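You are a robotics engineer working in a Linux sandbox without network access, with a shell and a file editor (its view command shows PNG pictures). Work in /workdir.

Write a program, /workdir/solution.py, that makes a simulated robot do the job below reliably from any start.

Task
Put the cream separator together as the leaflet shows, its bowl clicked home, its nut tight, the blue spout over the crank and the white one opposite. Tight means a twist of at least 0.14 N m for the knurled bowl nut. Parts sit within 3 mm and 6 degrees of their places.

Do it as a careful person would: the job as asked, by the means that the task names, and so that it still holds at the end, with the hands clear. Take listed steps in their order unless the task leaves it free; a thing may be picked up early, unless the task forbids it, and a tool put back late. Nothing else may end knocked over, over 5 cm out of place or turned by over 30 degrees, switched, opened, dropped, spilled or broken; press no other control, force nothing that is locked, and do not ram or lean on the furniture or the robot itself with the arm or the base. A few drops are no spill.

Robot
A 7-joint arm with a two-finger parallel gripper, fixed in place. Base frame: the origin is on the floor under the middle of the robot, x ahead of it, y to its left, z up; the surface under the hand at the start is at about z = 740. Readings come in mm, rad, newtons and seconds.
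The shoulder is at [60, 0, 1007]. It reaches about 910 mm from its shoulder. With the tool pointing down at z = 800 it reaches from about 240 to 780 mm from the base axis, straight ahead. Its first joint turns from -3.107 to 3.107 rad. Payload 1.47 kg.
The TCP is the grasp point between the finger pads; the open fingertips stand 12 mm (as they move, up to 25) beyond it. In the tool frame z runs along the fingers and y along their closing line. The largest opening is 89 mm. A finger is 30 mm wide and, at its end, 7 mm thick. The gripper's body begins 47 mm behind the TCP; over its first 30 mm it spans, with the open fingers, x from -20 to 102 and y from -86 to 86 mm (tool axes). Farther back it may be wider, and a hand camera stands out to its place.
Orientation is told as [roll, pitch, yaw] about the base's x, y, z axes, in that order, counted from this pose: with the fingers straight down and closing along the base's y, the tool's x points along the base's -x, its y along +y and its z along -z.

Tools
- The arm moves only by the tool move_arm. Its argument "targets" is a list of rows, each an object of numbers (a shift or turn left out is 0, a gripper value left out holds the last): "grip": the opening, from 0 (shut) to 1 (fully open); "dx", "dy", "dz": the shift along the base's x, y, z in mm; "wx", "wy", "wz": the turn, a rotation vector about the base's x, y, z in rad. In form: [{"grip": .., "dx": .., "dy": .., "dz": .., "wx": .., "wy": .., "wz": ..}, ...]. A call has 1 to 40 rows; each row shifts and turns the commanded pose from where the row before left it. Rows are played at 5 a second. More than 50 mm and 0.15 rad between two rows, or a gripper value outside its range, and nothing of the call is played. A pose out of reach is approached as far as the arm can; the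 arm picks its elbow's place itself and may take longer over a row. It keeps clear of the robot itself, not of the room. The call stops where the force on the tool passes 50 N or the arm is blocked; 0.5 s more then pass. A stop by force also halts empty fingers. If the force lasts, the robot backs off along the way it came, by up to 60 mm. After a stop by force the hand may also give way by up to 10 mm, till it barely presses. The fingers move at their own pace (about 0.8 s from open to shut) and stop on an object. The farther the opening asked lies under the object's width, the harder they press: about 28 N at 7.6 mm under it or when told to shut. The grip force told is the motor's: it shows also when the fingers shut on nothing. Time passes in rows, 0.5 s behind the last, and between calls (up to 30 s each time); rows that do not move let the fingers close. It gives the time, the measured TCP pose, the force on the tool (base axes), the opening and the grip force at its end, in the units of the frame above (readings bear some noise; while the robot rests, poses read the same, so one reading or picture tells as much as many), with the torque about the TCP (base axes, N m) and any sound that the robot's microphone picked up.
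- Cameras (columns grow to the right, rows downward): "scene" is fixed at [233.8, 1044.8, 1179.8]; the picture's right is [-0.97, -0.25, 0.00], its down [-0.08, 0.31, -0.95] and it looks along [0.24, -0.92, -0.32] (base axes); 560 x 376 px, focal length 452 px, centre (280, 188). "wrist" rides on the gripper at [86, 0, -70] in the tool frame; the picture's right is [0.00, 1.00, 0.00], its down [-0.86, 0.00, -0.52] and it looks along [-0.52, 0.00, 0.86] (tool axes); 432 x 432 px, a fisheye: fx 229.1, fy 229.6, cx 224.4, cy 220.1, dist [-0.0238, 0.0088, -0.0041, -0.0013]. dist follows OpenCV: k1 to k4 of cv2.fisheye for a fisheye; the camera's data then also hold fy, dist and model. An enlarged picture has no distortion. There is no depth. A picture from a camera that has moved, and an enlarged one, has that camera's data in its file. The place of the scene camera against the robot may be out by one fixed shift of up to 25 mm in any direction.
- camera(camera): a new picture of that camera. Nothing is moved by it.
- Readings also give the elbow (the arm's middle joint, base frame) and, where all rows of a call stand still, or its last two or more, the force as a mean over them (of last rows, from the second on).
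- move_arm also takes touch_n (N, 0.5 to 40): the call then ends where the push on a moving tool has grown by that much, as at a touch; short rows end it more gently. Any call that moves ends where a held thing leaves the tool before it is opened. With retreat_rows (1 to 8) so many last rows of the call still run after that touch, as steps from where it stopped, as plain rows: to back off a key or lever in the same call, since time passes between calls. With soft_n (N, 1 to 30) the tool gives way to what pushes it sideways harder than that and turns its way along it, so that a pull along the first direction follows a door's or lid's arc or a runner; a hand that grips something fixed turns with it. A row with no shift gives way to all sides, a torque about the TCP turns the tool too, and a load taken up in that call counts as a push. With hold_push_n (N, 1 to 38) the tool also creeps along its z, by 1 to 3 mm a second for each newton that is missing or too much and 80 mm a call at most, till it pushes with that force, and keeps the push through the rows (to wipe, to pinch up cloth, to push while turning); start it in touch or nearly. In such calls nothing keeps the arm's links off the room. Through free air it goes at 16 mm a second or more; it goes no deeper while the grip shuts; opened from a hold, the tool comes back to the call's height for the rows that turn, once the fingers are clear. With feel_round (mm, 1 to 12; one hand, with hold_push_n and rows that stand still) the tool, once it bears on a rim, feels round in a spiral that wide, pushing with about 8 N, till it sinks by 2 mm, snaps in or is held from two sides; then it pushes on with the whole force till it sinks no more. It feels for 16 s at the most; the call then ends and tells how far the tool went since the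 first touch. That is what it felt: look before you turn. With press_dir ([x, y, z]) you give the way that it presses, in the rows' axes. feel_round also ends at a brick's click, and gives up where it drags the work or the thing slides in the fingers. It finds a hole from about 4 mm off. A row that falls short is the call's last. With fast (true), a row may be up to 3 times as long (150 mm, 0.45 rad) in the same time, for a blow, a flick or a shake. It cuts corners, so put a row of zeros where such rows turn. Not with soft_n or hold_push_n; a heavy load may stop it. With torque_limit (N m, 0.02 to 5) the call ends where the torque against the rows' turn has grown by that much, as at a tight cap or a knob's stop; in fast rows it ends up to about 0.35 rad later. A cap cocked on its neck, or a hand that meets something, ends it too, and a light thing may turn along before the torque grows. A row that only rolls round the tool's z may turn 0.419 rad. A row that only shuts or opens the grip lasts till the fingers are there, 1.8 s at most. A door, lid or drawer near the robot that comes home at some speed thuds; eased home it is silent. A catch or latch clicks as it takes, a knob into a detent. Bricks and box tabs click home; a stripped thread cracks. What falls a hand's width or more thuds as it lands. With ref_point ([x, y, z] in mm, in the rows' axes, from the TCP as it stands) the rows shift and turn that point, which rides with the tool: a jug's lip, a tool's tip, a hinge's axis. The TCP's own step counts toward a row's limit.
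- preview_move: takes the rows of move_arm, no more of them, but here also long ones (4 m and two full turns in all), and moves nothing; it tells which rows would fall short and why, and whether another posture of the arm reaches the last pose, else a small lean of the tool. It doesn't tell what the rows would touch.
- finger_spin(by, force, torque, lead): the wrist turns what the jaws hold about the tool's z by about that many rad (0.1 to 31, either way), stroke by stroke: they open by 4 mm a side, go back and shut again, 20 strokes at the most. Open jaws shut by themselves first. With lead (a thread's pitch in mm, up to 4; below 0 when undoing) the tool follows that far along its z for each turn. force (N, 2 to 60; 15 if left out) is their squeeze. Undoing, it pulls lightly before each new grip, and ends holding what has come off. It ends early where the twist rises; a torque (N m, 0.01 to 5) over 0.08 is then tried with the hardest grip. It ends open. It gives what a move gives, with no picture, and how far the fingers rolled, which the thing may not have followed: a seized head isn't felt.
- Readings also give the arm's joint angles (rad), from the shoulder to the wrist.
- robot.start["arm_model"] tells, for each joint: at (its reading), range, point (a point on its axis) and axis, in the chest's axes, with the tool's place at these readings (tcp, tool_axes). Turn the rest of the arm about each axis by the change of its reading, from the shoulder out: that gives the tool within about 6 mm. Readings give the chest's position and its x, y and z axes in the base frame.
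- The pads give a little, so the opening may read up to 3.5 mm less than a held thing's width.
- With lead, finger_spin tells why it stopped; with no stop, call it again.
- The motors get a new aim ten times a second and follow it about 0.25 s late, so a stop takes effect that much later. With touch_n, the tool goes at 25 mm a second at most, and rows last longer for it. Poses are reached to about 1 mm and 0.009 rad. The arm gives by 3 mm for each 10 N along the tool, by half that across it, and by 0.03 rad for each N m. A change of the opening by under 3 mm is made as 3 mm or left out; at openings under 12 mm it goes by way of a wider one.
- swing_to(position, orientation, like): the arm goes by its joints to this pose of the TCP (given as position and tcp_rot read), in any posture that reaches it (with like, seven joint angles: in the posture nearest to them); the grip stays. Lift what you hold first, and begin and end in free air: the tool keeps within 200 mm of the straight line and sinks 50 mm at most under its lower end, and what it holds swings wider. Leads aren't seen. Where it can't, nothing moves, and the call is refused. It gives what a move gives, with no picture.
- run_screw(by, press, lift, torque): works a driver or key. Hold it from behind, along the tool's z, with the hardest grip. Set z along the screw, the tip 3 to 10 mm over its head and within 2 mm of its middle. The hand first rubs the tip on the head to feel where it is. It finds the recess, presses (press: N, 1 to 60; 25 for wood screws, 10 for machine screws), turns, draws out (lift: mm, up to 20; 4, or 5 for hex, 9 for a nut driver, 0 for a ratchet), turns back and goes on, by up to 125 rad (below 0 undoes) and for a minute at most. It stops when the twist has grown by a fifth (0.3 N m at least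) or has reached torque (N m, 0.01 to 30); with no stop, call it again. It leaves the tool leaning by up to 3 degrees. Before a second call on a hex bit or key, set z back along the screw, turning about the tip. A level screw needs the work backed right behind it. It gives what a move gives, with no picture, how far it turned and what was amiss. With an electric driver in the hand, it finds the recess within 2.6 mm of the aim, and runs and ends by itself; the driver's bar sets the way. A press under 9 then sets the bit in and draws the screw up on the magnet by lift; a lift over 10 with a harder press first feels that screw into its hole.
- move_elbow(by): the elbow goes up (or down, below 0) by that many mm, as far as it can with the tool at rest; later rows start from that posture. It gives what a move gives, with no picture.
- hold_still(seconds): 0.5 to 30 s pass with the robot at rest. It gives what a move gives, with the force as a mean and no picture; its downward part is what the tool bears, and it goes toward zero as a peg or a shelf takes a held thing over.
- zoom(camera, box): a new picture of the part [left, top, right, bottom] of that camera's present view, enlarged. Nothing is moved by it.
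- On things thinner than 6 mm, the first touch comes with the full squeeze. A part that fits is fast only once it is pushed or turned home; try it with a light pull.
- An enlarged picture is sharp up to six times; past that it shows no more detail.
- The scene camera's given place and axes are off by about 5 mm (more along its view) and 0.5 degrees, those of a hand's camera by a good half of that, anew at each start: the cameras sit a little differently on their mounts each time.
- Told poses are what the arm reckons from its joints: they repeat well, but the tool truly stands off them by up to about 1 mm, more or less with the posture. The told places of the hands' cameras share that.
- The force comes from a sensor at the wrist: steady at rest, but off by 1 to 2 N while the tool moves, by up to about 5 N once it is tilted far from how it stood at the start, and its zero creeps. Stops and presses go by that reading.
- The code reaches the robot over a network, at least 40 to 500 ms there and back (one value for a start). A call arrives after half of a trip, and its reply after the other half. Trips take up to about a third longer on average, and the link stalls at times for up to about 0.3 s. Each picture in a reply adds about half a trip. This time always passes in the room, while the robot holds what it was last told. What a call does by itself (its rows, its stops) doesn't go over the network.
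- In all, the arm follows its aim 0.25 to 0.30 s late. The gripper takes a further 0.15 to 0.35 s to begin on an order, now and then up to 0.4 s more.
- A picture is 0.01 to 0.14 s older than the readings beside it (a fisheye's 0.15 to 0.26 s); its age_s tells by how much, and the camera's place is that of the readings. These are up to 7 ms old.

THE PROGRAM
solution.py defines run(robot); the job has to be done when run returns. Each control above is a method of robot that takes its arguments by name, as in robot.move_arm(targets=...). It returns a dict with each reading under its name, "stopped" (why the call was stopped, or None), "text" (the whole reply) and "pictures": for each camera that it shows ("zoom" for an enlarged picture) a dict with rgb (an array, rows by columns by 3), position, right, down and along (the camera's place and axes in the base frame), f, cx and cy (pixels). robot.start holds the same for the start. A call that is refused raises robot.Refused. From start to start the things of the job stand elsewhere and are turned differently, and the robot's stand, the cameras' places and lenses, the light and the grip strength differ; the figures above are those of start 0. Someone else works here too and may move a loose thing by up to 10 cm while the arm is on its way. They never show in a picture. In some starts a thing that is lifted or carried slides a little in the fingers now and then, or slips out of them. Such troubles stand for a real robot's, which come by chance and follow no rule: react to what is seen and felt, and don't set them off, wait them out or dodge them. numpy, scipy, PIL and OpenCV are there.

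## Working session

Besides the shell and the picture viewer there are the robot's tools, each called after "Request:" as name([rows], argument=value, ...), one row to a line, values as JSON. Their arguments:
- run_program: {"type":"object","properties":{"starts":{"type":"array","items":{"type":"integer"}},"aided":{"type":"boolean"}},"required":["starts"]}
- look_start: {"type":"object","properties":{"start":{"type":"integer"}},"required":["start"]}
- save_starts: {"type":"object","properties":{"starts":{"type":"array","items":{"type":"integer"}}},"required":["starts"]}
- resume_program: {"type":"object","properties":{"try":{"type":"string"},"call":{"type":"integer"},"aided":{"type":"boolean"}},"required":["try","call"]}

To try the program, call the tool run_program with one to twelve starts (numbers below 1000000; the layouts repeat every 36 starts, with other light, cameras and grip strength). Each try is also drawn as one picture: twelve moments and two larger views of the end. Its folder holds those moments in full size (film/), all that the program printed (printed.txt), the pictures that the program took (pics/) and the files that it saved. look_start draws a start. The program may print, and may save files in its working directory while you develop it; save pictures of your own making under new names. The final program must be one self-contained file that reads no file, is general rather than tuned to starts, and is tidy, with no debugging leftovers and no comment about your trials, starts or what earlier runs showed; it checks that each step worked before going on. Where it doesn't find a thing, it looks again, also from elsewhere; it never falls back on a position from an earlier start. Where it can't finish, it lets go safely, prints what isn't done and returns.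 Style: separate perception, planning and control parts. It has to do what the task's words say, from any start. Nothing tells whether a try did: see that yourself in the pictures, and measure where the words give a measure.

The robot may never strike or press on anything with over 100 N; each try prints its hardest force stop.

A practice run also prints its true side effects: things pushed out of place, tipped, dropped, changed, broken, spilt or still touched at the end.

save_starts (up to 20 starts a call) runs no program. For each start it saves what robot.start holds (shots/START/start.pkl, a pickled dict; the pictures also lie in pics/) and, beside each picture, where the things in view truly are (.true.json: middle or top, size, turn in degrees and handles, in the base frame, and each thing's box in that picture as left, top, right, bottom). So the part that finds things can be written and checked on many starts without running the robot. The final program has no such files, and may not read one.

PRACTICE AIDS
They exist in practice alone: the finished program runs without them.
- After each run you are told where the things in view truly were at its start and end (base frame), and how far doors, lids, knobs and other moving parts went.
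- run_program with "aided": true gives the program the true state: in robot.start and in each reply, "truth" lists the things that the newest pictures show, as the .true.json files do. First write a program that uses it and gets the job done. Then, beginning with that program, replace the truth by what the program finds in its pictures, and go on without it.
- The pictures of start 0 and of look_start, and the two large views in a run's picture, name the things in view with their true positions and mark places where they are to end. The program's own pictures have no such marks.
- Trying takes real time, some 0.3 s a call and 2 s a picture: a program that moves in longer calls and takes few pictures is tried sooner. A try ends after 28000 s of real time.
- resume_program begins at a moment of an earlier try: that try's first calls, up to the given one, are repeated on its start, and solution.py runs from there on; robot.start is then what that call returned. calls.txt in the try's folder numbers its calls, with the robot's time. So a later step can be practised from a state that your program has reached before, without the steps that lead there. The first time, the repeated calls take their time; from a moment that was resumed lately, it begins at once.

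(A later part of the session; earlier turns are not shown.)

View /tmp/m.png

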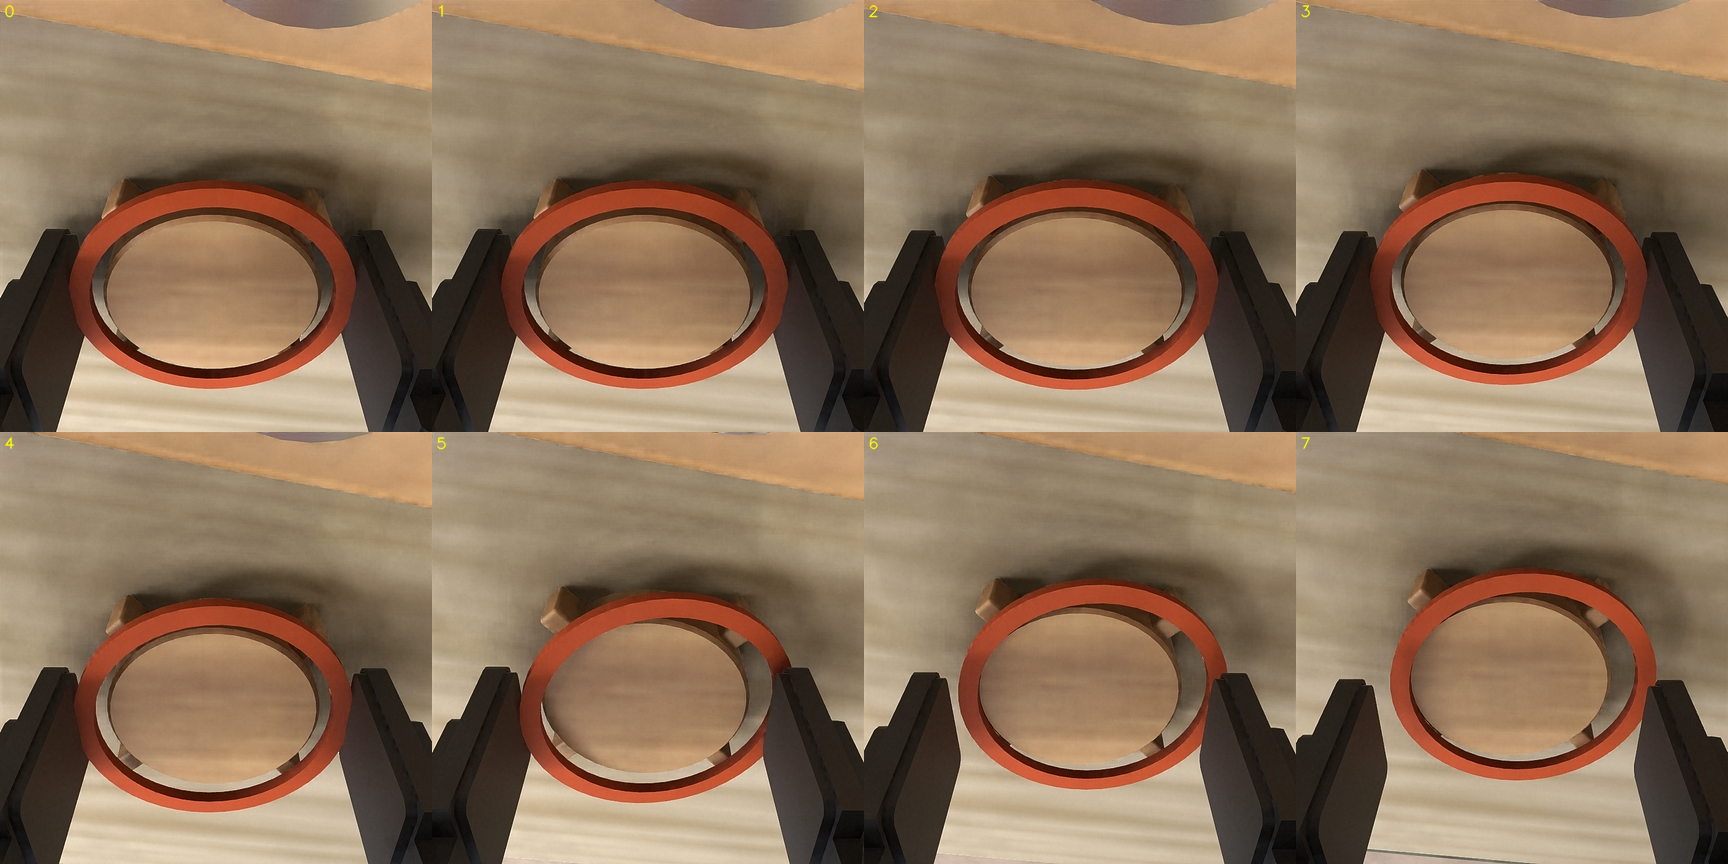

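```bash
cd /workdir && ls -la . dev dev/src && wc -l dev/src/*.py
```

```text
.:
total 296
drwxr-xr-x  7 agent agent   4096 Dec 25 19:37 .
drwxr-xr-x 22 root  root    4096 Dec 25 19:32 ..
drwxr-xr-x  3 agent agent   4096 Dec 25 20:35 dev
drwxr-xr-x  2 agent agent   4096 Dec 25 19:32 pics
drwxr-xr-x 27 agent agent   4096 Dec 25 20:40 runs
drwxr-xr-x 22 agent agent   4096 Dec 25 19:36 shots
-rw-r--r--  1 agent agent 272736 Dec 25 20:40 solution.py
drwxr-xr-x  3 agent agent   4096 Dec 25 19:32 start0

dev:
total 80
drwxr-xr-x 3 agent agent 4096 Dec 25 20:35 .
drwxr-xr-x 7 agent agent 4096 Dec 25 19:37 ..
-rw-r--r-- 1 agent agent 2442 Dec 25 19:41 base.py
-rw-r--r-- 1 agent agent  605 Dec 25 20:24 build.py
-rw-r--r-- 1 agent agent  176 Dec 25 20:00 cam0.npy
-rw-r--r-- 1 agent agent 3844 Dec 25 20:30 exp1.py
-rw-r--r-- 1 agent agent 1480 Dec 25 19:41 geo.py
-rw-r--r-- 1 agent agent 4186 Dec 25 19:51 kin_tmp.py
-rw-r--r-- 1 agent agent 2497 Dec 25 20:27 lib.py
-rw-r--r-- 1 agent agent 5540 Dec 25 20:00 measure.py
-rw-r--r-- 1 agent agent  665 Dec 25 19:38 mont.py
-rw-r--r-- 1 agent agent  645 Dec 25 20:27 show.py
drwxr-xr-x 2 agent agent 4096 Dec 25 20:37 src
-rwxr-xr-x 1 agent agent  284 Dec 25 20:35 tr.sh
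-rw-r--r-- 1 agent agent 3787 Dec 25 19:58 vis_tmp.py
-rw-r--r-- 1 agent agent 4929 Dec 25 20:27 wrap.py

dev/src:
total 76
drwxr-xr-x 2 agent agent  4096 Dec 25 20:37 .
drwxr-xr-x 3 agent agent  4096 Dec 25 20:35 ..
-rw-r--r-- 1 agent agent  2490 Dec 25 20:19 10_geometry.py
-rw-r--r-- 1 agent agent 11363 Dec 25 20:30 20_models.py
-rw-r--r-- 1 agent agent 14683 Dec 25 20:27 30_vision.py
-rw-r--r-- 1 agent agent  7745 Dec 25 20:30 40_survey.py
-rw-r--r-- 1 agent agent  8429 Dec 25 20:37 50_planning.py
-rw-r--r-- 1 agent agent  4526 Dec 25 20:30 60_control.py
-rw-r--r-- 1 agent agent  4614 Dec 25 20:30 70_job.py
   94 dev/src/10_geometry.py
  185 dev/src/20_models.py
  281 dev/src/30_vision.py
  154 dev/src/40_survey.py
  160 dev/src/50_planning.py
   99 dev/src/60_control.py
   88 dev/src/70_job.py
 1061 total
```

```bash
cd /workdir && cat dev/src/10_geometry.py dev/src/20_models.py
```

```text
import math
import time
from collections import Counter, namedtuple

import cv2
import numpy as np
from scipy.spatial.transform import Rotation

# ======================================================================== geometry
# Lengths are in mm, angles in rad, forces in N; places are in the robot's base frame.

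UP = np.array([0.0, 0.0, 1.0])
TOOL_DOWN = np.diag([-1.0, 1.0, -1.0])


def turn(vector):
    return Rotation.from_rotvec(vector).as_matrix()


def turn_vector(matrix):
    return Rotation.from_matrix(matrix).as_rotvec()


def unit(v):
    return v / np.maximum(np.linalg.norm(v, axis=-1, keepdims=True), 1e-9)


def level(angle):
    """The horizontal unit vector of this bearing."""
    return np.array([math.cos(angle), math.sin(angle), 0.0])


def bearing(v):
    return math.atan2(v[1], v[0])


def wrap(angle):
    return (angle + math.pi) % (2 * math.pi) - math.pi


def apart(a, b):
    """The horizontal distance between two places."""
    return math.hypot(a[0] - b[0], a[1] - b[1])


def turn_onto(a, b):
    """The least rotation that brings the unit vector a onto b."""
    axis = np.cross(a, b)
    if np.linalg.norm(axis) < 1e-9 and a @ b < 0:
        axis = np.cross(a, [0.6, 0.8, 0.0])
    return turn(unit(axis) * math.atan2(np.linalg.norm(np.cross(a, b)), a @ b))


class Pose:
    """A rigid placement: the origin p and the axes R (as columns)."""

    def __init__(self, p, R=None):
        self.p = np.array(p, float)
        self.R = np.eye(3) if R is None else np.array(R, float)

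    def __matmul__(self, other):
        return Pose(self.p + self.R @ other.p, self.R @ other.R)

    def inverse(self):
        return Pose(-self.R.T @ self.p, self.R.T)

    def apply(self, points):
        return np.asarray(points, float) @ self.R.T + self.p

    def shifted(self, by):
        return Pose(self.p + by, self.R)

    def turned(self, rotation):
        """The same place with the axes turned by a rotation of the base frame."""
        return Pose(self.p, rotation @ self.R)

    @property
    def axis(self):
        return self.R[:, 2]

    @property
    def tilt(self):
        return math.acos(np.clip(self.R[2, 2], -1, 1))


def tool_axes(heading):
    """The tool pointing down, with its x (the camera's side) along this bearing."""
    return turn(UP * (heading + math.pi)) @ TOOL_DOWN


def lean(toward, angle):
    """The rotation that swings downward fingers toward this bearing."""
    return turn(-angle * level(toward + math.pi / 2))


# ======================================================================== the things

class Shape:
    """A turned part. Its profile runs from the foot up the outside and down the inside, as rows
    (radius, height, whether that rim shows as an edge, colour of the face that follows).
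    Attachments are other shapes fixed to it, each with its pose."""

    def __init__(self, rows, attachments=()):
        self.profile = np.array([row[:2] for row in rows] + [rows[0][:2]], float)
        self.rims = [i for i, row in enumerate(rows) if row[2]]
        self.colours = [row[3] for row in rows]
        self.attachments = attachments
        self.radius, self.height = self.profile.max(0)

    def hides(self, points, eye):
        """Which points the part itself hides from the eye (all in the part's frame)."""
        start, along = self.profile[:-1], np.diff(self.profile, axis=0)
        length = np.linalg.norm(along, axis=1)
        along = along / length[:, None]
        nr, nz = along[:, 1] + 1e-4, -along[:, 0]
        p, d = points[:, None], unit(eye - points)[:, None]
        h = nr * start[:, 0] + nz * (start[:, 1] - p[..., 2])
        a = nr ** 2 * (d[..., :2] ** 2).sum(-1) - (nz * d[..., 2]) ** 2 + 1e-18
        b = nr ** 2 * (p[..., :2] * d[..., :2]).sum(-1) + h * nz * d[..., 2]
        c = nr ** 2 * (p[..., :2] ** 2).sum(-1) - h ** 2
        root = np.sqrt(np.maximum(b * b - a * c, 0))
        hidden = np.zeros(len(points), bool)
        for t in ((root - b) / a, (-root - b) / a):
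            hit = p + t[..., None] * d
            r, z = np.hypot(hit[..., 0], hit[..., 1]) - start[:, 0], hit[..., 2] - start[:, 1]
            s = r * along[:, 0] + z * along[:, 1]
            hidden |= ((t > 0.8) & (s >= 0) & (s <= length) & (np.abs(r * nr + z * nz) < 0.02)).any(1)
        return hidden

    def edges(self, eye, step):
        """Points and tangents along the rims and the side outlines that the eye sees."""
        points, tangents = [np.zeros((0, 3))], [np.zeros((0, 3))]
        for r, z in self.profile[self.rims]:
            a = np.linspace(0, 2 * math.pi, int(np.clip(2 * math.pi * r / step, 16, 180 / step)), endpoint=False)
            points.append(np.c_[r * np.cos(a), r * np.sin(a), np.full(len(a), z)])
            tangents.append(np.c_[-np.sin(a), np.cos(a), 0 * a])
        for (r0, z0), (r1, z1) in zip(self.profile[:-1], self.profile[1:]):
            if z1 - z0 < 5 or min(r0, r1) == 0:
                continue
            cosine = (r0 + (eye[2] - z0) * (r1 - r0) / (z1 - z0)) / max(math.hypot(eye[0], eye[1]), 1e-6)
            if abs(cosine) < 0.9:
                count = int(np.clip((z1 - z0) / step * math.hypot(*unit(eye)[:2]), 1, 24))
                share = (np.arange(count)[:, None] + 0.5) / count
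                for side in (-1, 1):
                    out = level(bearing(eye) + side * math.acos(cosine))
                    low, high = r0 * out + z0 * UP, r1 * out + z1 * UP
                    points.append(low + share * (high - low))
                    tangents.append(np.tile(unit(high - low), (count, 1)))
        for shape, pose in self.attachments:
            p, t = shape.edges(pose.inverse().apply(eye), step)
            points.append(pose.apply(p))
            tangents.append(t @ pose.R.T)
        points, tangents = np.vstack(points), np.vstack(tangents)
        seen = ~self.hides(points, eye)
        return points[seen], tangents[seen]

    def patches(self, eye):
        """Points spread over the coloured faces that the eye sees, by colour."""
        found = {}
        for (r0, z0), (r1, z1), colour in zip(self.profile[:-1], self.profile[1:], self.colours):
            if colour:
                i = np.arange(12)
                share = 0.2 + 0.6 * i / 11
                r = r0 + share * (r1 - r0)
                points = np.c_[r * np.cos(2.4 * i), r * np.sin(2.4 * i), z0 + share * (z1 - z0)]
                found.setdefault(colour, []).append(points)
        for shape, pose in self.attachments:
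            for colour, points in shape.patches(pose.inverse().apply(eye)).items():
                found.setdefault(colour, []).append(pose.apply(points))
        found = {colour: np.vstack(points) for colour, points in found.items()}
        found = {colour: points[~self.hides(points, eye)] for colour, points in found.items()}
        return {colour: points for colour, points in found.items() if len(points)}

    def distance(self, points):
        """How far points (in the part's frame) lie from the part; below zero inside it."""
        start, along = self.profile[:-1], np.diff(self.profile, axis=0)
        offset = np.c_[np.hypot(points[:, 0], points[:, 1]), points[:, 2]][:, None] - start
        share = np.clip((offset * along).sum(2) / (along ** 2).sum(1), 0, 1)
        distance = np.linalg.norm(offset - share[..., None] * along, axis=2).min(1)
        across = offset[..., 1] / (along[:, 1] + 1e-9)
        crossings = ((across >= 0) & (across < 1) & (across * along[:, 0] > offset[..., 0])).sum(1)
        distance = np.where(crossings % 2, -distance, distance)
        for shape, pose in self.attachments:
            distance = np.minimum(distance, shape.distance(pose.inverse().apply(points)))
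        return distance

    def skin(self):
        """Points spread over the part's rims."""
        a = np.linspace(0, 2 * math.pi, 16, endpoint=False)
        points = [np.c_[r * np.cos(a), r * np.sin(a), np.full(16, z)] for r, z in self.profile[:-1] if r > 0]
        return np.vstack(points + [pose.apply(shape.skin()) for shape, pose in self.attachments])

    def lowest(self, R):
        """How far the part reaches under its origin when it is turned by R."""
        r, z = self.profile.T
        return float(np.max(r * math.hypot(R[2, 0], R[2, 1]) - z * R[2, 2]))


class Block:
    """A box that stands on its origin, as an obstacle."""

    def __init__(self, length, width, height):
        self.half = np.array([length, width, height]) / 2

    def distance(self, points):
        beyond = np.abs(points - UP * self.half[2]) - self.half
        return np.linalg.norm(np.maximum(beyond, 0), axis=1) + np.minimum(beyond.max(1), 0)


def rod(start, end, radii, colour):
    """An attachment: a plain rod between two points of a part."""
    start, end = np.array(start, float), np.array(end, float)
    length = float(np.linalg.norm(end - start))
    shape = Shape([(0, 0, 0, None), (radii[0], 0, 0, colour), (radii[1], length, 0, None), (0, length, 0, None)])
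    return shape, Pose(start, turn_onto(UP, unit(end - start)))


BOLT = Shape([(0, 0, 0, None), (4.5, 0, 0, None), (4.5, 1.5, 1, "steel"), (0, 1.5, 0, None)])
BODY_ROWS = [(0, 0, 0, None), (45, 0, 0, None), (45, 10, 0, None), (33, 30, 0, None), (33, 90, 0, None), (56, 107.5, 0, "red"),
             (56, 135, 1, None), (53.3, 135, 1, None), (52, 134, 0, "red"), (52, 115, 0, "red"), (11, 115, 0, None),
             (11, 123, 1, None), (5, 123, 0, None), (5, 139, 1, None), (3, 141, 1, None), (0, 141, 0, None)]
WHITE_ROWS = [(50, 0, 0, None), (51, 7.5, 0, None), (56, 7.5, 1, "white"), (56, 45.7, 1, "white"), (53, 46, 0, None),
              (51.9, 44.6, 1, None), (52, 29, 0, None), (48, 29, 0, "white"), (31.1, 47.4, 1, None),
              (31, 45, 0, None), (46, 27, 0, None), (46, 0, 0, None)]
BLUE_ROWS = [(50, 0, 0, None), (51, 7.5, 0, None), (56, 7.5, 1, "blue"), (56.1, 33, 1, None), (53.2, 33.2, 1, None),
             (52, 32, 1, "blue"), (52, 12, 0, None), (48, 12, 0, "blue"), (23.3, 29.4, 1, None), (23.2, 27, 0, None),
             (46, 10, 0, None), (46, 0, 0, None)]

SHAPES = {
    "body": Shape(BODY_ROWS),
    "base": Shape([(5.3, 0, 0, None), (36, 0, 1, None), (36, 10, 1, "steel"), (29.5, 10, 0, None),
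                   (29.5, 14, 1, "steel"), (9, 14, 0, None), (9, 66, 1, None), (8, 67, 1, None), (4, 67, 0, None),
                   (4, 82, 0, None), (3, 83, 1, None), (0, 83, 0, None), (0, 19, 0, None), (5.3, 19, 0, None)]),
    "ring": Shape([(35, 0, 1, None), (35, 3, 1, "orange"), (30.1, 3, 1, None), (30.1, 0, 0, None)]),
    "carrier": Shape([(26, 0, 0, None), (26, 2.5, 1, "steel"), (16.5, 12, 1, "steel"), (12.5, 12, 0, None),
                      (12.5, 41.5, 0, None), (11.2, 44, 1, None), (9.5, 44, 1, None), (9.5, 0, 0, None)]),
    "disc": Shape([(27, 0, 0, None), (27, 1.5, 1, "steel"), (16.5, 12, 1, "steel"), (13.9, 12, 1, None),
                   (13.2, 11.2, 0, None), (13.2, 9.5, 0, None), (16, 9.5, 0, None), (25.5, 0, 0, None)]),
    "top disc": Shape([(27, 0, 0, None), (27, 1.5, 1, "brass"), (16.5, 12, 1, None), (15.5, 12, 0, "brass"),
                       (15.5, 25, 1, None), (13.1, 25, 1, None), (13.1, 9.5, 0, None), (16, 9.5, 0, None),
                       (25.5, 0, 0, None)]),
    "hood": Shape([(34, 0, 1, None), (34, 31.6, 1, "steel"), (19.4, 46.1, 1, None), (19.4, 57.1, 1, "steel"),
                   (9.6, 57.1, 1, None), (9.6, 52, 0, None), (17, 52, 0, None), (17, 45, 0, None), (31, 31, 0, None),
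                   (31, 0, 0, None)]),
    "nut": Shape([(12, 0, 0, None), (12, 2.5, 0, None), (15.6, 2.5, 1, "brass"), (15.6, 14.5, 1, "brass"),
                  (4.25, 14.5, 1, None), (4.25, 0, 0, None)]),
    "white spout": Shape(WHITE_ROWS),
    "blue spout": Shape(BLUE_ROWS),
    "chamber": Shape([(50, 0, 0, None), (51, 7, 0, None), (56, 7, 0, None), (56, 10.2, 1, "steel"),
                      (43.8, 10.2, 0, None), (43.8, 47.2, 1, None), (41, 47.2, 1, None), (40, 46.2, 1, None),
                      (40, 23.2, 0, "steel"), (2.7, 23.2, 1, None), (2.7, 20, 0, None), (46, 7, 0, None)]),
    "float": Shape([(0, 0, 0, None), (30, 0, 0, None), (35, 2, 0, None), (35, 6.2, 1, "brass"), (6.5, 9, 0, None),
                    (6.5, 20.2, 1, None), (5.5, 21.2, 1, None), (0, 21.2, 0, None)]),
    "tank": Shape([(7, 0, 0, None), (39, 0, 0, None), (39, 8, 0, None), (46, 9, 0, None), (72.6, 39.2, 1, None),
                   (79.3, 87, 1, None), (77.5, 88, 0, None), (75, 88, 1, "steel"), (69, 40, 0, "steel"),
                   (44, 12, 1, None), (10.9, 12, 0, None), (10.9, 32, 1, None), (7.9, 32, 1, None), (7, 30, 0, None)]),
    "plug": Shape([(0, 0, 0, None), (5.8, 0, 0, None), (5.8, 22, 0, "brass"), (5.8, 88, 0, None), (10.8, 88, 1, "black"),
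                   (10.8, 100.7, 1, None), (8, 105, 0, "black"), (0, 105, 0, None)]),
}

# The same things with what shows how they are turned: the crank and the tubes lie along their x.
MARKED = {
    "body": Shape(BODY_ROWS, [(BOLT, Pose([x, y, 9.5])) for x in (-56, 56) for y in (-46, 46)]
                  + [rod((58, 0, 65), (84, 0, 65), (8, 8), "black")]),
    "white spout": Shape(WHITE_ROWS, [rod((58, 0, 36), (124, 0, 34), (9, 7), "white")]),
    "blue spout": Shape(BLUE_ROWS, [rod((58, 0, 20), (124, 0, 15), (8, 6), "blue")]),
}

# The same things with all that the hand has to keep clear of.
OUTLINES = dict(MARKED, body=Shape(BODY_ROWS, [(Block(140, 116, 11), Pose([0, 0, 0])),
                                               (Block(56, 60, 100), Pose([32, 0, 0])),
                                               (Block(30, 20, 76), Pose([72, 0, 0])),
                                               (Block(50, 28, 32), Pose([108, 0, 0]))]))

# How high over the table a part's foot is while it waits on its peg or stand.
REST_HEIGHT = {"ring": 12.0, "disc": 25.0, "top disc": 25.0, "plug": 12.0}
TABLE_Z = 740.0
DISC_COUNT = 7
```

```bash
cd /workdir && cat dev/src/30_vision.py
```

```text
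# ======================================================================== perception: pictures and fits

MOUNT = Pose([86.0, 0.0, -70.0], Rotation.from_matrix(
    np.array([[0, 1, 0], [-0.8555, 0, -0.5178], [-0.5178, 0, 0.8555]]).T).as_matrix())


def finger_reach(gap):
    """How far the fingertips stand beyond the TCP; they swing forward as they shut."""
    return math.sqrt(55.0 ** 2 - (gap / 2 - 9.0) ** 2) - 30.0


def sample(image, uv, method=cv2.INTER_LINEAR):
    flat = np.clip(uv.reshape(-1, 2), -9, 9999)
    block = np.zeros((len(flat) // 256 + 1, 256, 2), np.float32)
    block.reshape(-1, 2)[:len(flat)] = flat
    values = cv2.remap(image, block, None, method, borderMode=cv2.BORDER_REPLICATE)
    return values.reshape(-1, *image.shape[2:])[:len(flat)].reshape(uv.shape[:-1] + image.shape[2:])


def ramp(values, low, high):
    return np.clip((values - low) / (high - low), 0, 1)


class Rig:
    """What is known of the wrist camera: the fixed offset of its told poses from the arm's,
    how it really sits on its mount, and how the table's wood looks to it."""

    def __init__(self):
        self.offset = np.zeros(6)
        self.seat = Pose([0, 0, 0])
        self.woods = []

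    def mount_pose(self, told):
        return Pose(told.p - self.offset[:3], turn(-self.offset[3:]) @ told.R)


class Picture:
    """An undistorted picture of the wrist camera (whose x is right, y down and z along)."""

    def __init__(self, data, rig, tool, gap):
        self.rgb, self.rig, self.gap = np.asarray(data["rgb"]), rig, gap
        self.f, self.centre = data["f"], np.array([data["cx"], data["cy"]]) - 0.5
        axes = np.array([data["right"], data["down"], data["along"]], float).T
        self.told = Pose(data["position"], Rotation.from_matrix(axes).as_matrix())
        expected = tool @ MOUNT
        self.offset = np.r_[self.told.p - expected.p, turn_vector(self.told.R @ expected.R.T)]
        self.place()
        self.tone = cv2.GaussianBlur(np.sqrt(self.rgb.astype(np.float32) + 8), (0, 0), 0.9)
        self.cache = {}

    def place(self):
        """Sets the camera's and the tool's pose by the rig's present calibration."""
        mount = self.rig.mount_pose(self.told)
        self.camera, self.tool = mount @ self.rig.seat, mount @ MOUNT.inverse()

    def project(self, points, camera=None):
        camera = camera or self.camera
        local = (points - camera.p) @ camera.R
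        return self.centre + self.f * local[..., :2] / np.maximum(local[..., 2:], 1e-3)

    def normals(self, points, tangents):
        along = unit(self.project(points + 0.1 * tangents) - self.project(points))
        return np.stack([-along[..., 1], along[..., 0]], -1)

    def scale(self, point):
        """Pixels for each mm at this place."""
        return self.f / max((point - self.camera.p) @ self.camera.axis, 1.0)

    def finger_depths(self):
        """For each pixel, how far along the view a finger is met."""
        if "fingers" not in self.cache:
            rows, columns = np.mgrid[:self.rgb.shape[0]:2, :self.rgb.shape[1]:2]
            camera = self.tool.inverse() @ self.camera
            rays = np.dstack([(np.dstack([columns, rows]) - self.centre) / self.f, np.ones(rows.shape)]) @ camera.R.T
            tip, half, depths = finger_reach(self.gap), self.gap / 2, np.full(rows.shape, 1e4, np.float32)
            for side in (-1, 1):
                for outer, end in ((half + 9, tip + 0.5), (half + 24, tip - 30)):
                    a = (np.array([-16, side * (half - 0.3), -60]) - camera.p) / (rays + 1e-9)
                    b = (np.array([16, side * outer, end]) - camera.p) / (rays + 1e-9)
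                    enter = np.minimum(a, b).max(-1)
                    depths = np.where(enter < np.maximum(a, b).min(-1), np.minimum(enter, depths), depths)
            depths = cv2.resize(cv2.erode(depths.astype(np.float32), np.ones((2, 2))), self.rgb.shape[1::-1],
                                interpolation=cv2.INTER_NEAREST)
            self.cache["fingers"] = np.pad(depths[4:-4, 4:-4], 4)
        return self.cache["fingers"]

    def shows(self, points):
        """Which points lie inside the picture and not behind a finger."""
        depth = (points - self.camera.p) @ self.camera.axis
        return (depth > 10) & (depth < sample(self.finger_depths(), self.project(points), cv2.INTER_NEAREST))

    def probe(self, image, points, shifts):
        """An image's values at the points (columns) under each of the shifts (rows), and which are in view."""
        own, moved = np.float32((points - self.camera.p) @ self.camera.R), np.float32(shifts @ self.camera.R)
        x, y, depth = (np.add.outer(moved[:, k], own[:, k]) for k in range(3))
        scale = np.float32(self.f) / np.maximum(depth, np.float32(10))
        u, v = x * scale + np.float32(self.centre[0]), y * scale + np.float32(self.centre[1])
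        seen = (depth > 10) & (depth < cv2.remap(self.finger_depths(), u, v, cv2.INTER_NEAREST))
        return cv2.remap(image, u, v, cv2.INTER_LINEAR), seen

    def grain(self, blur):
        """Where thin edges lie and how they run (as cos and sin of twice their normal's angle)."""
        blur = round(max(blur, 1.0) * 2) / 2
        if "edges" not in self.cache:
            gx, gy = cv2.Sobel(self.tone, -1, 1, 0) / 8, cv2.Sobel(self.tone, -1, 0, 1) / 8
            field = np.dstack([(gx * gx - gy * gy).sum(2), (2 * gx * gy).sum(2)])
            power = np.linalg.norm(field, axis=2) + 1e-9
            ridge = (power / cv2.dilate(power, np.ones((3, 3)))) ** 2
            self.cache["edges"] = field * (ridge / (power + 0.15 ** 2))[..., None]
        if blur not in self.cache:
            self.cache[blur] = cv2.GaussianBlur(self.cache["edges"], (0, 0), blur) * (1.6 * blur)
        return self.cache[blur]

    def tints(self):
        """Each pixel's log ratios red/green and blue/green, and its log brightness."""
        if "tints" not in self.cache:
            light = np.log(cv2.GaussianBlur(self.rgb.astype(np.float32), (0, 0), 1.0) + 6)
            self.cache["tints"] = np.dstack([light[..., 0] - light[..., 1], light[..., 2] - light[..., 1],
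                                             light.max(2)])
        return self.cache["tints"]

    def colour(self, name):
        """How well each pixel goes with a named colour (0 to 1), judged against the table's wood."""
        if name not in self.cache:
            red, blue, light = np.moveaxis(self.tints() - np.median(self.rig.woods, axis=0), 2, 0)
            neutral = ramp(blue - red, 0.08, 0.2) * ramp(blue - red, 1.0, 0.75)
            rules = {
                "steel": lambda: neutral * ramp(light, -1.9, -1.5),
                "white": lambda: neutral * ramp(light, -0.35, -0.1),
                "black": lambda: ramp(light, -0.7, -1.1) * ramp(blue - red, -0.2, 0.0),
                "blue": lambda: ramp(blue - red, 0.7, 1.0),
                "brass": lambda: ramp(blue, -0.35, -0.6) * ramp(red + 0.8 * blue, 0.2, 0.0),
                "orange": lambda: ramp(red, 0.3, 0.5) * ramp(blue, -0.05, -0.2) * ramp(red + 0.8 * blue, -0.1, 0.1),
                "red": lambda: ramp(red, 0.2, 0.4) * ramp(blue, -0.15, 0.05),
                "wood": lambda: ramp(blue - red, 0.2, 0.1) * ramp(np.abs(red + 0.8 * blue), 0.2, 0.1),
            }
            self.cache[name] = rules[name]().astype(np.float32)
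        return self.cache[name]

    def nearest_edges(self, points, tangents, spread):
        """For each model point: the likeliest edge point across it, the normal, and how clear that edge is."""
        uv, normal = self.project(points), self.normals(points, tangents)
        along = normal[:, ::-1] * [1, -1]
        steps = np.arange(-int(2.5 * spread + 3), int(2.5 * spread + 3) + 1)
        line = uv[:, None] + steps[:, None] * normal[:, None]
        tone = sum(sample(self.tone, line + k * along[:, None]) for k in (-2, 0, 2)) / 3
        slope = np.linalg.norm(tone[:, 2:] - tone[:, :-2], axis=2) / 2
        middle = slope[:, 1:-1]
        worth = ((middle >= slope[:, :-2]) & (middle > slope[:, 2:])) * middle / (middle + 0.15)
        worth = worth * np.exp(-0.5 * (steps[2:-2] / spread) ** 2)
        best = worth.argmax(1)
        a, b, c = (slope[np.arange(len(best)), best + k] for k in range(3))
        offset = steps[best + 2] + np.clip(0.5 * (a - c) / np.minimum(a - 2 * b + c, -1e-6), -0.5, 0.5)
        return uv + offset[:, None] * normal, normal, (worth.max(1) > 0) * b ** 2 / (b ** 2 + 0.1 ** 2)


def edge_model(shape, pose, picture, step):
    """The edges of a part at this pose that its own body does not hide, in the base frame."""
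    points, tangents = shape.edges(pose.inverse().apply(picture.camera.p), step)
    return pose.apply(points), tangents @ pose.R.T


def match(shape, pose, shifts, pictures, tolerance):
    """For each shift of the pose: how well the part's edges and its colours agree with the pictures,
    and how many pictures' worth of it is in view."""
    edge, colour, edge_count, colour_count = np.zeros((4, len(shifts)))
    for picture in pictures:
        if not picture.shows(pose.apply([0, 0, shape.height / 2]) + shifts).any() and len(pictures) > 1:
            continue
        points, tangents = edge_model(shape, pose, picture, max(3.0, 2.5 * tolerance))
        if len(points) < 10:
            continue
        nx, ny = np.float32(picture.normals(points, tangents).T)
        grain, seen = picture.probe(picture.grain(tolerance * picture.scale(pose.p)), points, shifts)
        agreement = np.clip(grain[..., 0] * (nx * nx - ny * ny) + grain[..., 1] * 2 * nx * ny, -1, 1)
        edge += (agreement * seen).mean(1)
        edge_count += seen.mean(1)
        patches = shape.patches(pose.inverse().apply(picture.camera.p))
        for name, spots in patches.items():
            likeness, seen = picture.probe(picture.colour(name), pose.apply(spots), shifts)
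            colour += (likeness * seen).mean(1) / len(patches)
            colour_count += seen.mean(1) / len(patches)
    colour = np.where(colour_count > 0.05, colour / np.maximum(colour_count, 0.05), 0.5)
    return edge / np.maximum(edge_count, 0.8), colour, edge_count


def square(reach, step):
    """Horizontal shifts on a grid."""
    line = np.arange(-reach, reach + step / 2, step)
    return np.stack(np.meshgrid(line, line, [0.0]), -1).reshape(-1, 3)


def best_shift(shape, pose, shifts, pictures, tolerance):
    """The best of the shifted poses, and its score."""
    edge, colour, _ = match(shape, pose, shifts, pictures, tolerance)
    score = edge * (0.25 + 0.75 * colour)
    return pose.shifted(shifts[score.argmax()]), float(score.max())


def solve_edges(residuals, weights, x, slack, scale):
    """One robust step for parameters x that are expected within their slack of zero."""
    free = np.flatnonzero(slack)
    r = residuals(x)
    jacobian = np.array([(residuals(x + np.eye(len(x))[k] * slack[k] * 1e-3) - r) * 1e3 for k in free]).T
    step = np.zeros(len(free))
    for _ in range(6):
        w = weights / (1 + ((r + jacobian @ step) / scale) ** 2) / (2 * scale) ** 2
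        step = -np.linalg.solve(jacobian.T @ (jacobian * w[:, None]) + np.eye(len(free)),
                                jacobian.T @ (w * r) + x[free] / slack[free])
    x = x.copy()
    x[free] += step * slack[free]
    return x


def observe(shape, pose, picture, spread):
    """Model points (in the part's frame) with the picture's edges that are nearest to them."""
    points, tangents = edge_model(shape, pose, picture, 1.5)
    seen = picture.shows(points)
    points, tangents = points[seen], tangents[seen]
    return (pose.inverse().apply(points),) + picture.nearest_edges(points, tangents, spread)


def fit(shape, pose, pictures, slack, reach=1.5):
    """Refines a pose on the pictures' edges. Slack holds how far it may be off (three shifts, three turns);
    reach is how far edges are looked for. Gives the pose and the share of the edges that were found."""
    slack, pivot = np.array(slack, float), pose.apply([0, 0, shape.height / 2])

    def moved(x):
        rotation = turn(x[3:])
        return Pose(pivot + x[:3] + rotation @ (pose.p - pivot), rotation @ pose.R)

    def residuals(x):
        at = moved(x)
        return np.concatenate([((picture.project(at.apply(local)) - found) * normal).sum(1)
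                               for picture, (local, found, normal, _) in zip(pictures, seen)])

    x = np.zeros(6)
    widest = max(reach * np.median([picture.scale(pivot) for picture in pictures]), 2.0)
    for spread in np.geomspace(widest, 1.5, 5):
        seen = [observe(shape, moved(x), picture, spread) for picture in pictures]
        weights = np.concatenate([entry[3] for entry in seen])
        if len(weights) < 20:
            return pose, 0.0
        x = solve_edges(residuals, weights, x, slack, 0.5 * spread)
    return moved(x), float(np.mean(weights * np.exp(-0.5 * (residuals(x) / 1.3) ** 2)))


def calibrate(rig, shape, pose, pictures):
    """Finds how the camera sits on its mount from pictures of one upright thing, taken from several sides.
    Gives that thing's pose and the share of its edges that were found."""
    rig.offset = np.mean([picture.offset for picture in pictures], axis=0)
    mounts = [rig.mount_pose(picture.told) for picture in pictures]
    slack = np.r_[20, 20, 0, 3, 3, 3, [0.005] * 3, [0.12] * (3 * len(pictures))]

    def cameras(x):
        seat = Pose(x[3:6], turn(x[6:9]))
        return [(mount @ seat).shifted(x[9 + 3 * k:12 + 3 * k]) for k, mount in enumerate(mounts)]

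    def residuals(x):
        return np.concatenate([((picture.project(pose.apply(local) + x[:3], camera) - found) * normal).sum(1)
                               for picture, camera, (local, found, normal, _) in zip(pictures, cameras(x), seen)])

    x = np.zeros(len(slack))
    seen = []
    for picture in pictures:
        picture.place()
        alone, _ = best_shift(shape, pose, square(12, 1.0), [picture], 0.7)
        alone, _ = fit(shape, alone, [picture], [5, 5, 5, 0, 0, 0])
        seen.append(observe(shape, alone, picture, 1.5))
    for spread in (12, 4, 2, 1.5, 1.5):
        weights = np.concatenate([entry[3] for entry in seen])
        x = solve_edges(residuals, weights, x, slack, 0.5 * spread)
        if spread < 4:
            for picture, camera in zip(pictures, cameras(x)):
                picture.camera = camera
            seen = [observe(shape, pose.shifted(x[:3]), picture, spread) for picture in pictures]
    weights = np.concatenate([entry[3] for entry in seen])
    rig.seat = Pose(x[3:6], turn(x[6:9]))
    return pose.shifted(x[:3]), float(np.mean(weights * np.exp(-0.5 * (residuals(x) / 1.3) ** 2)))
```

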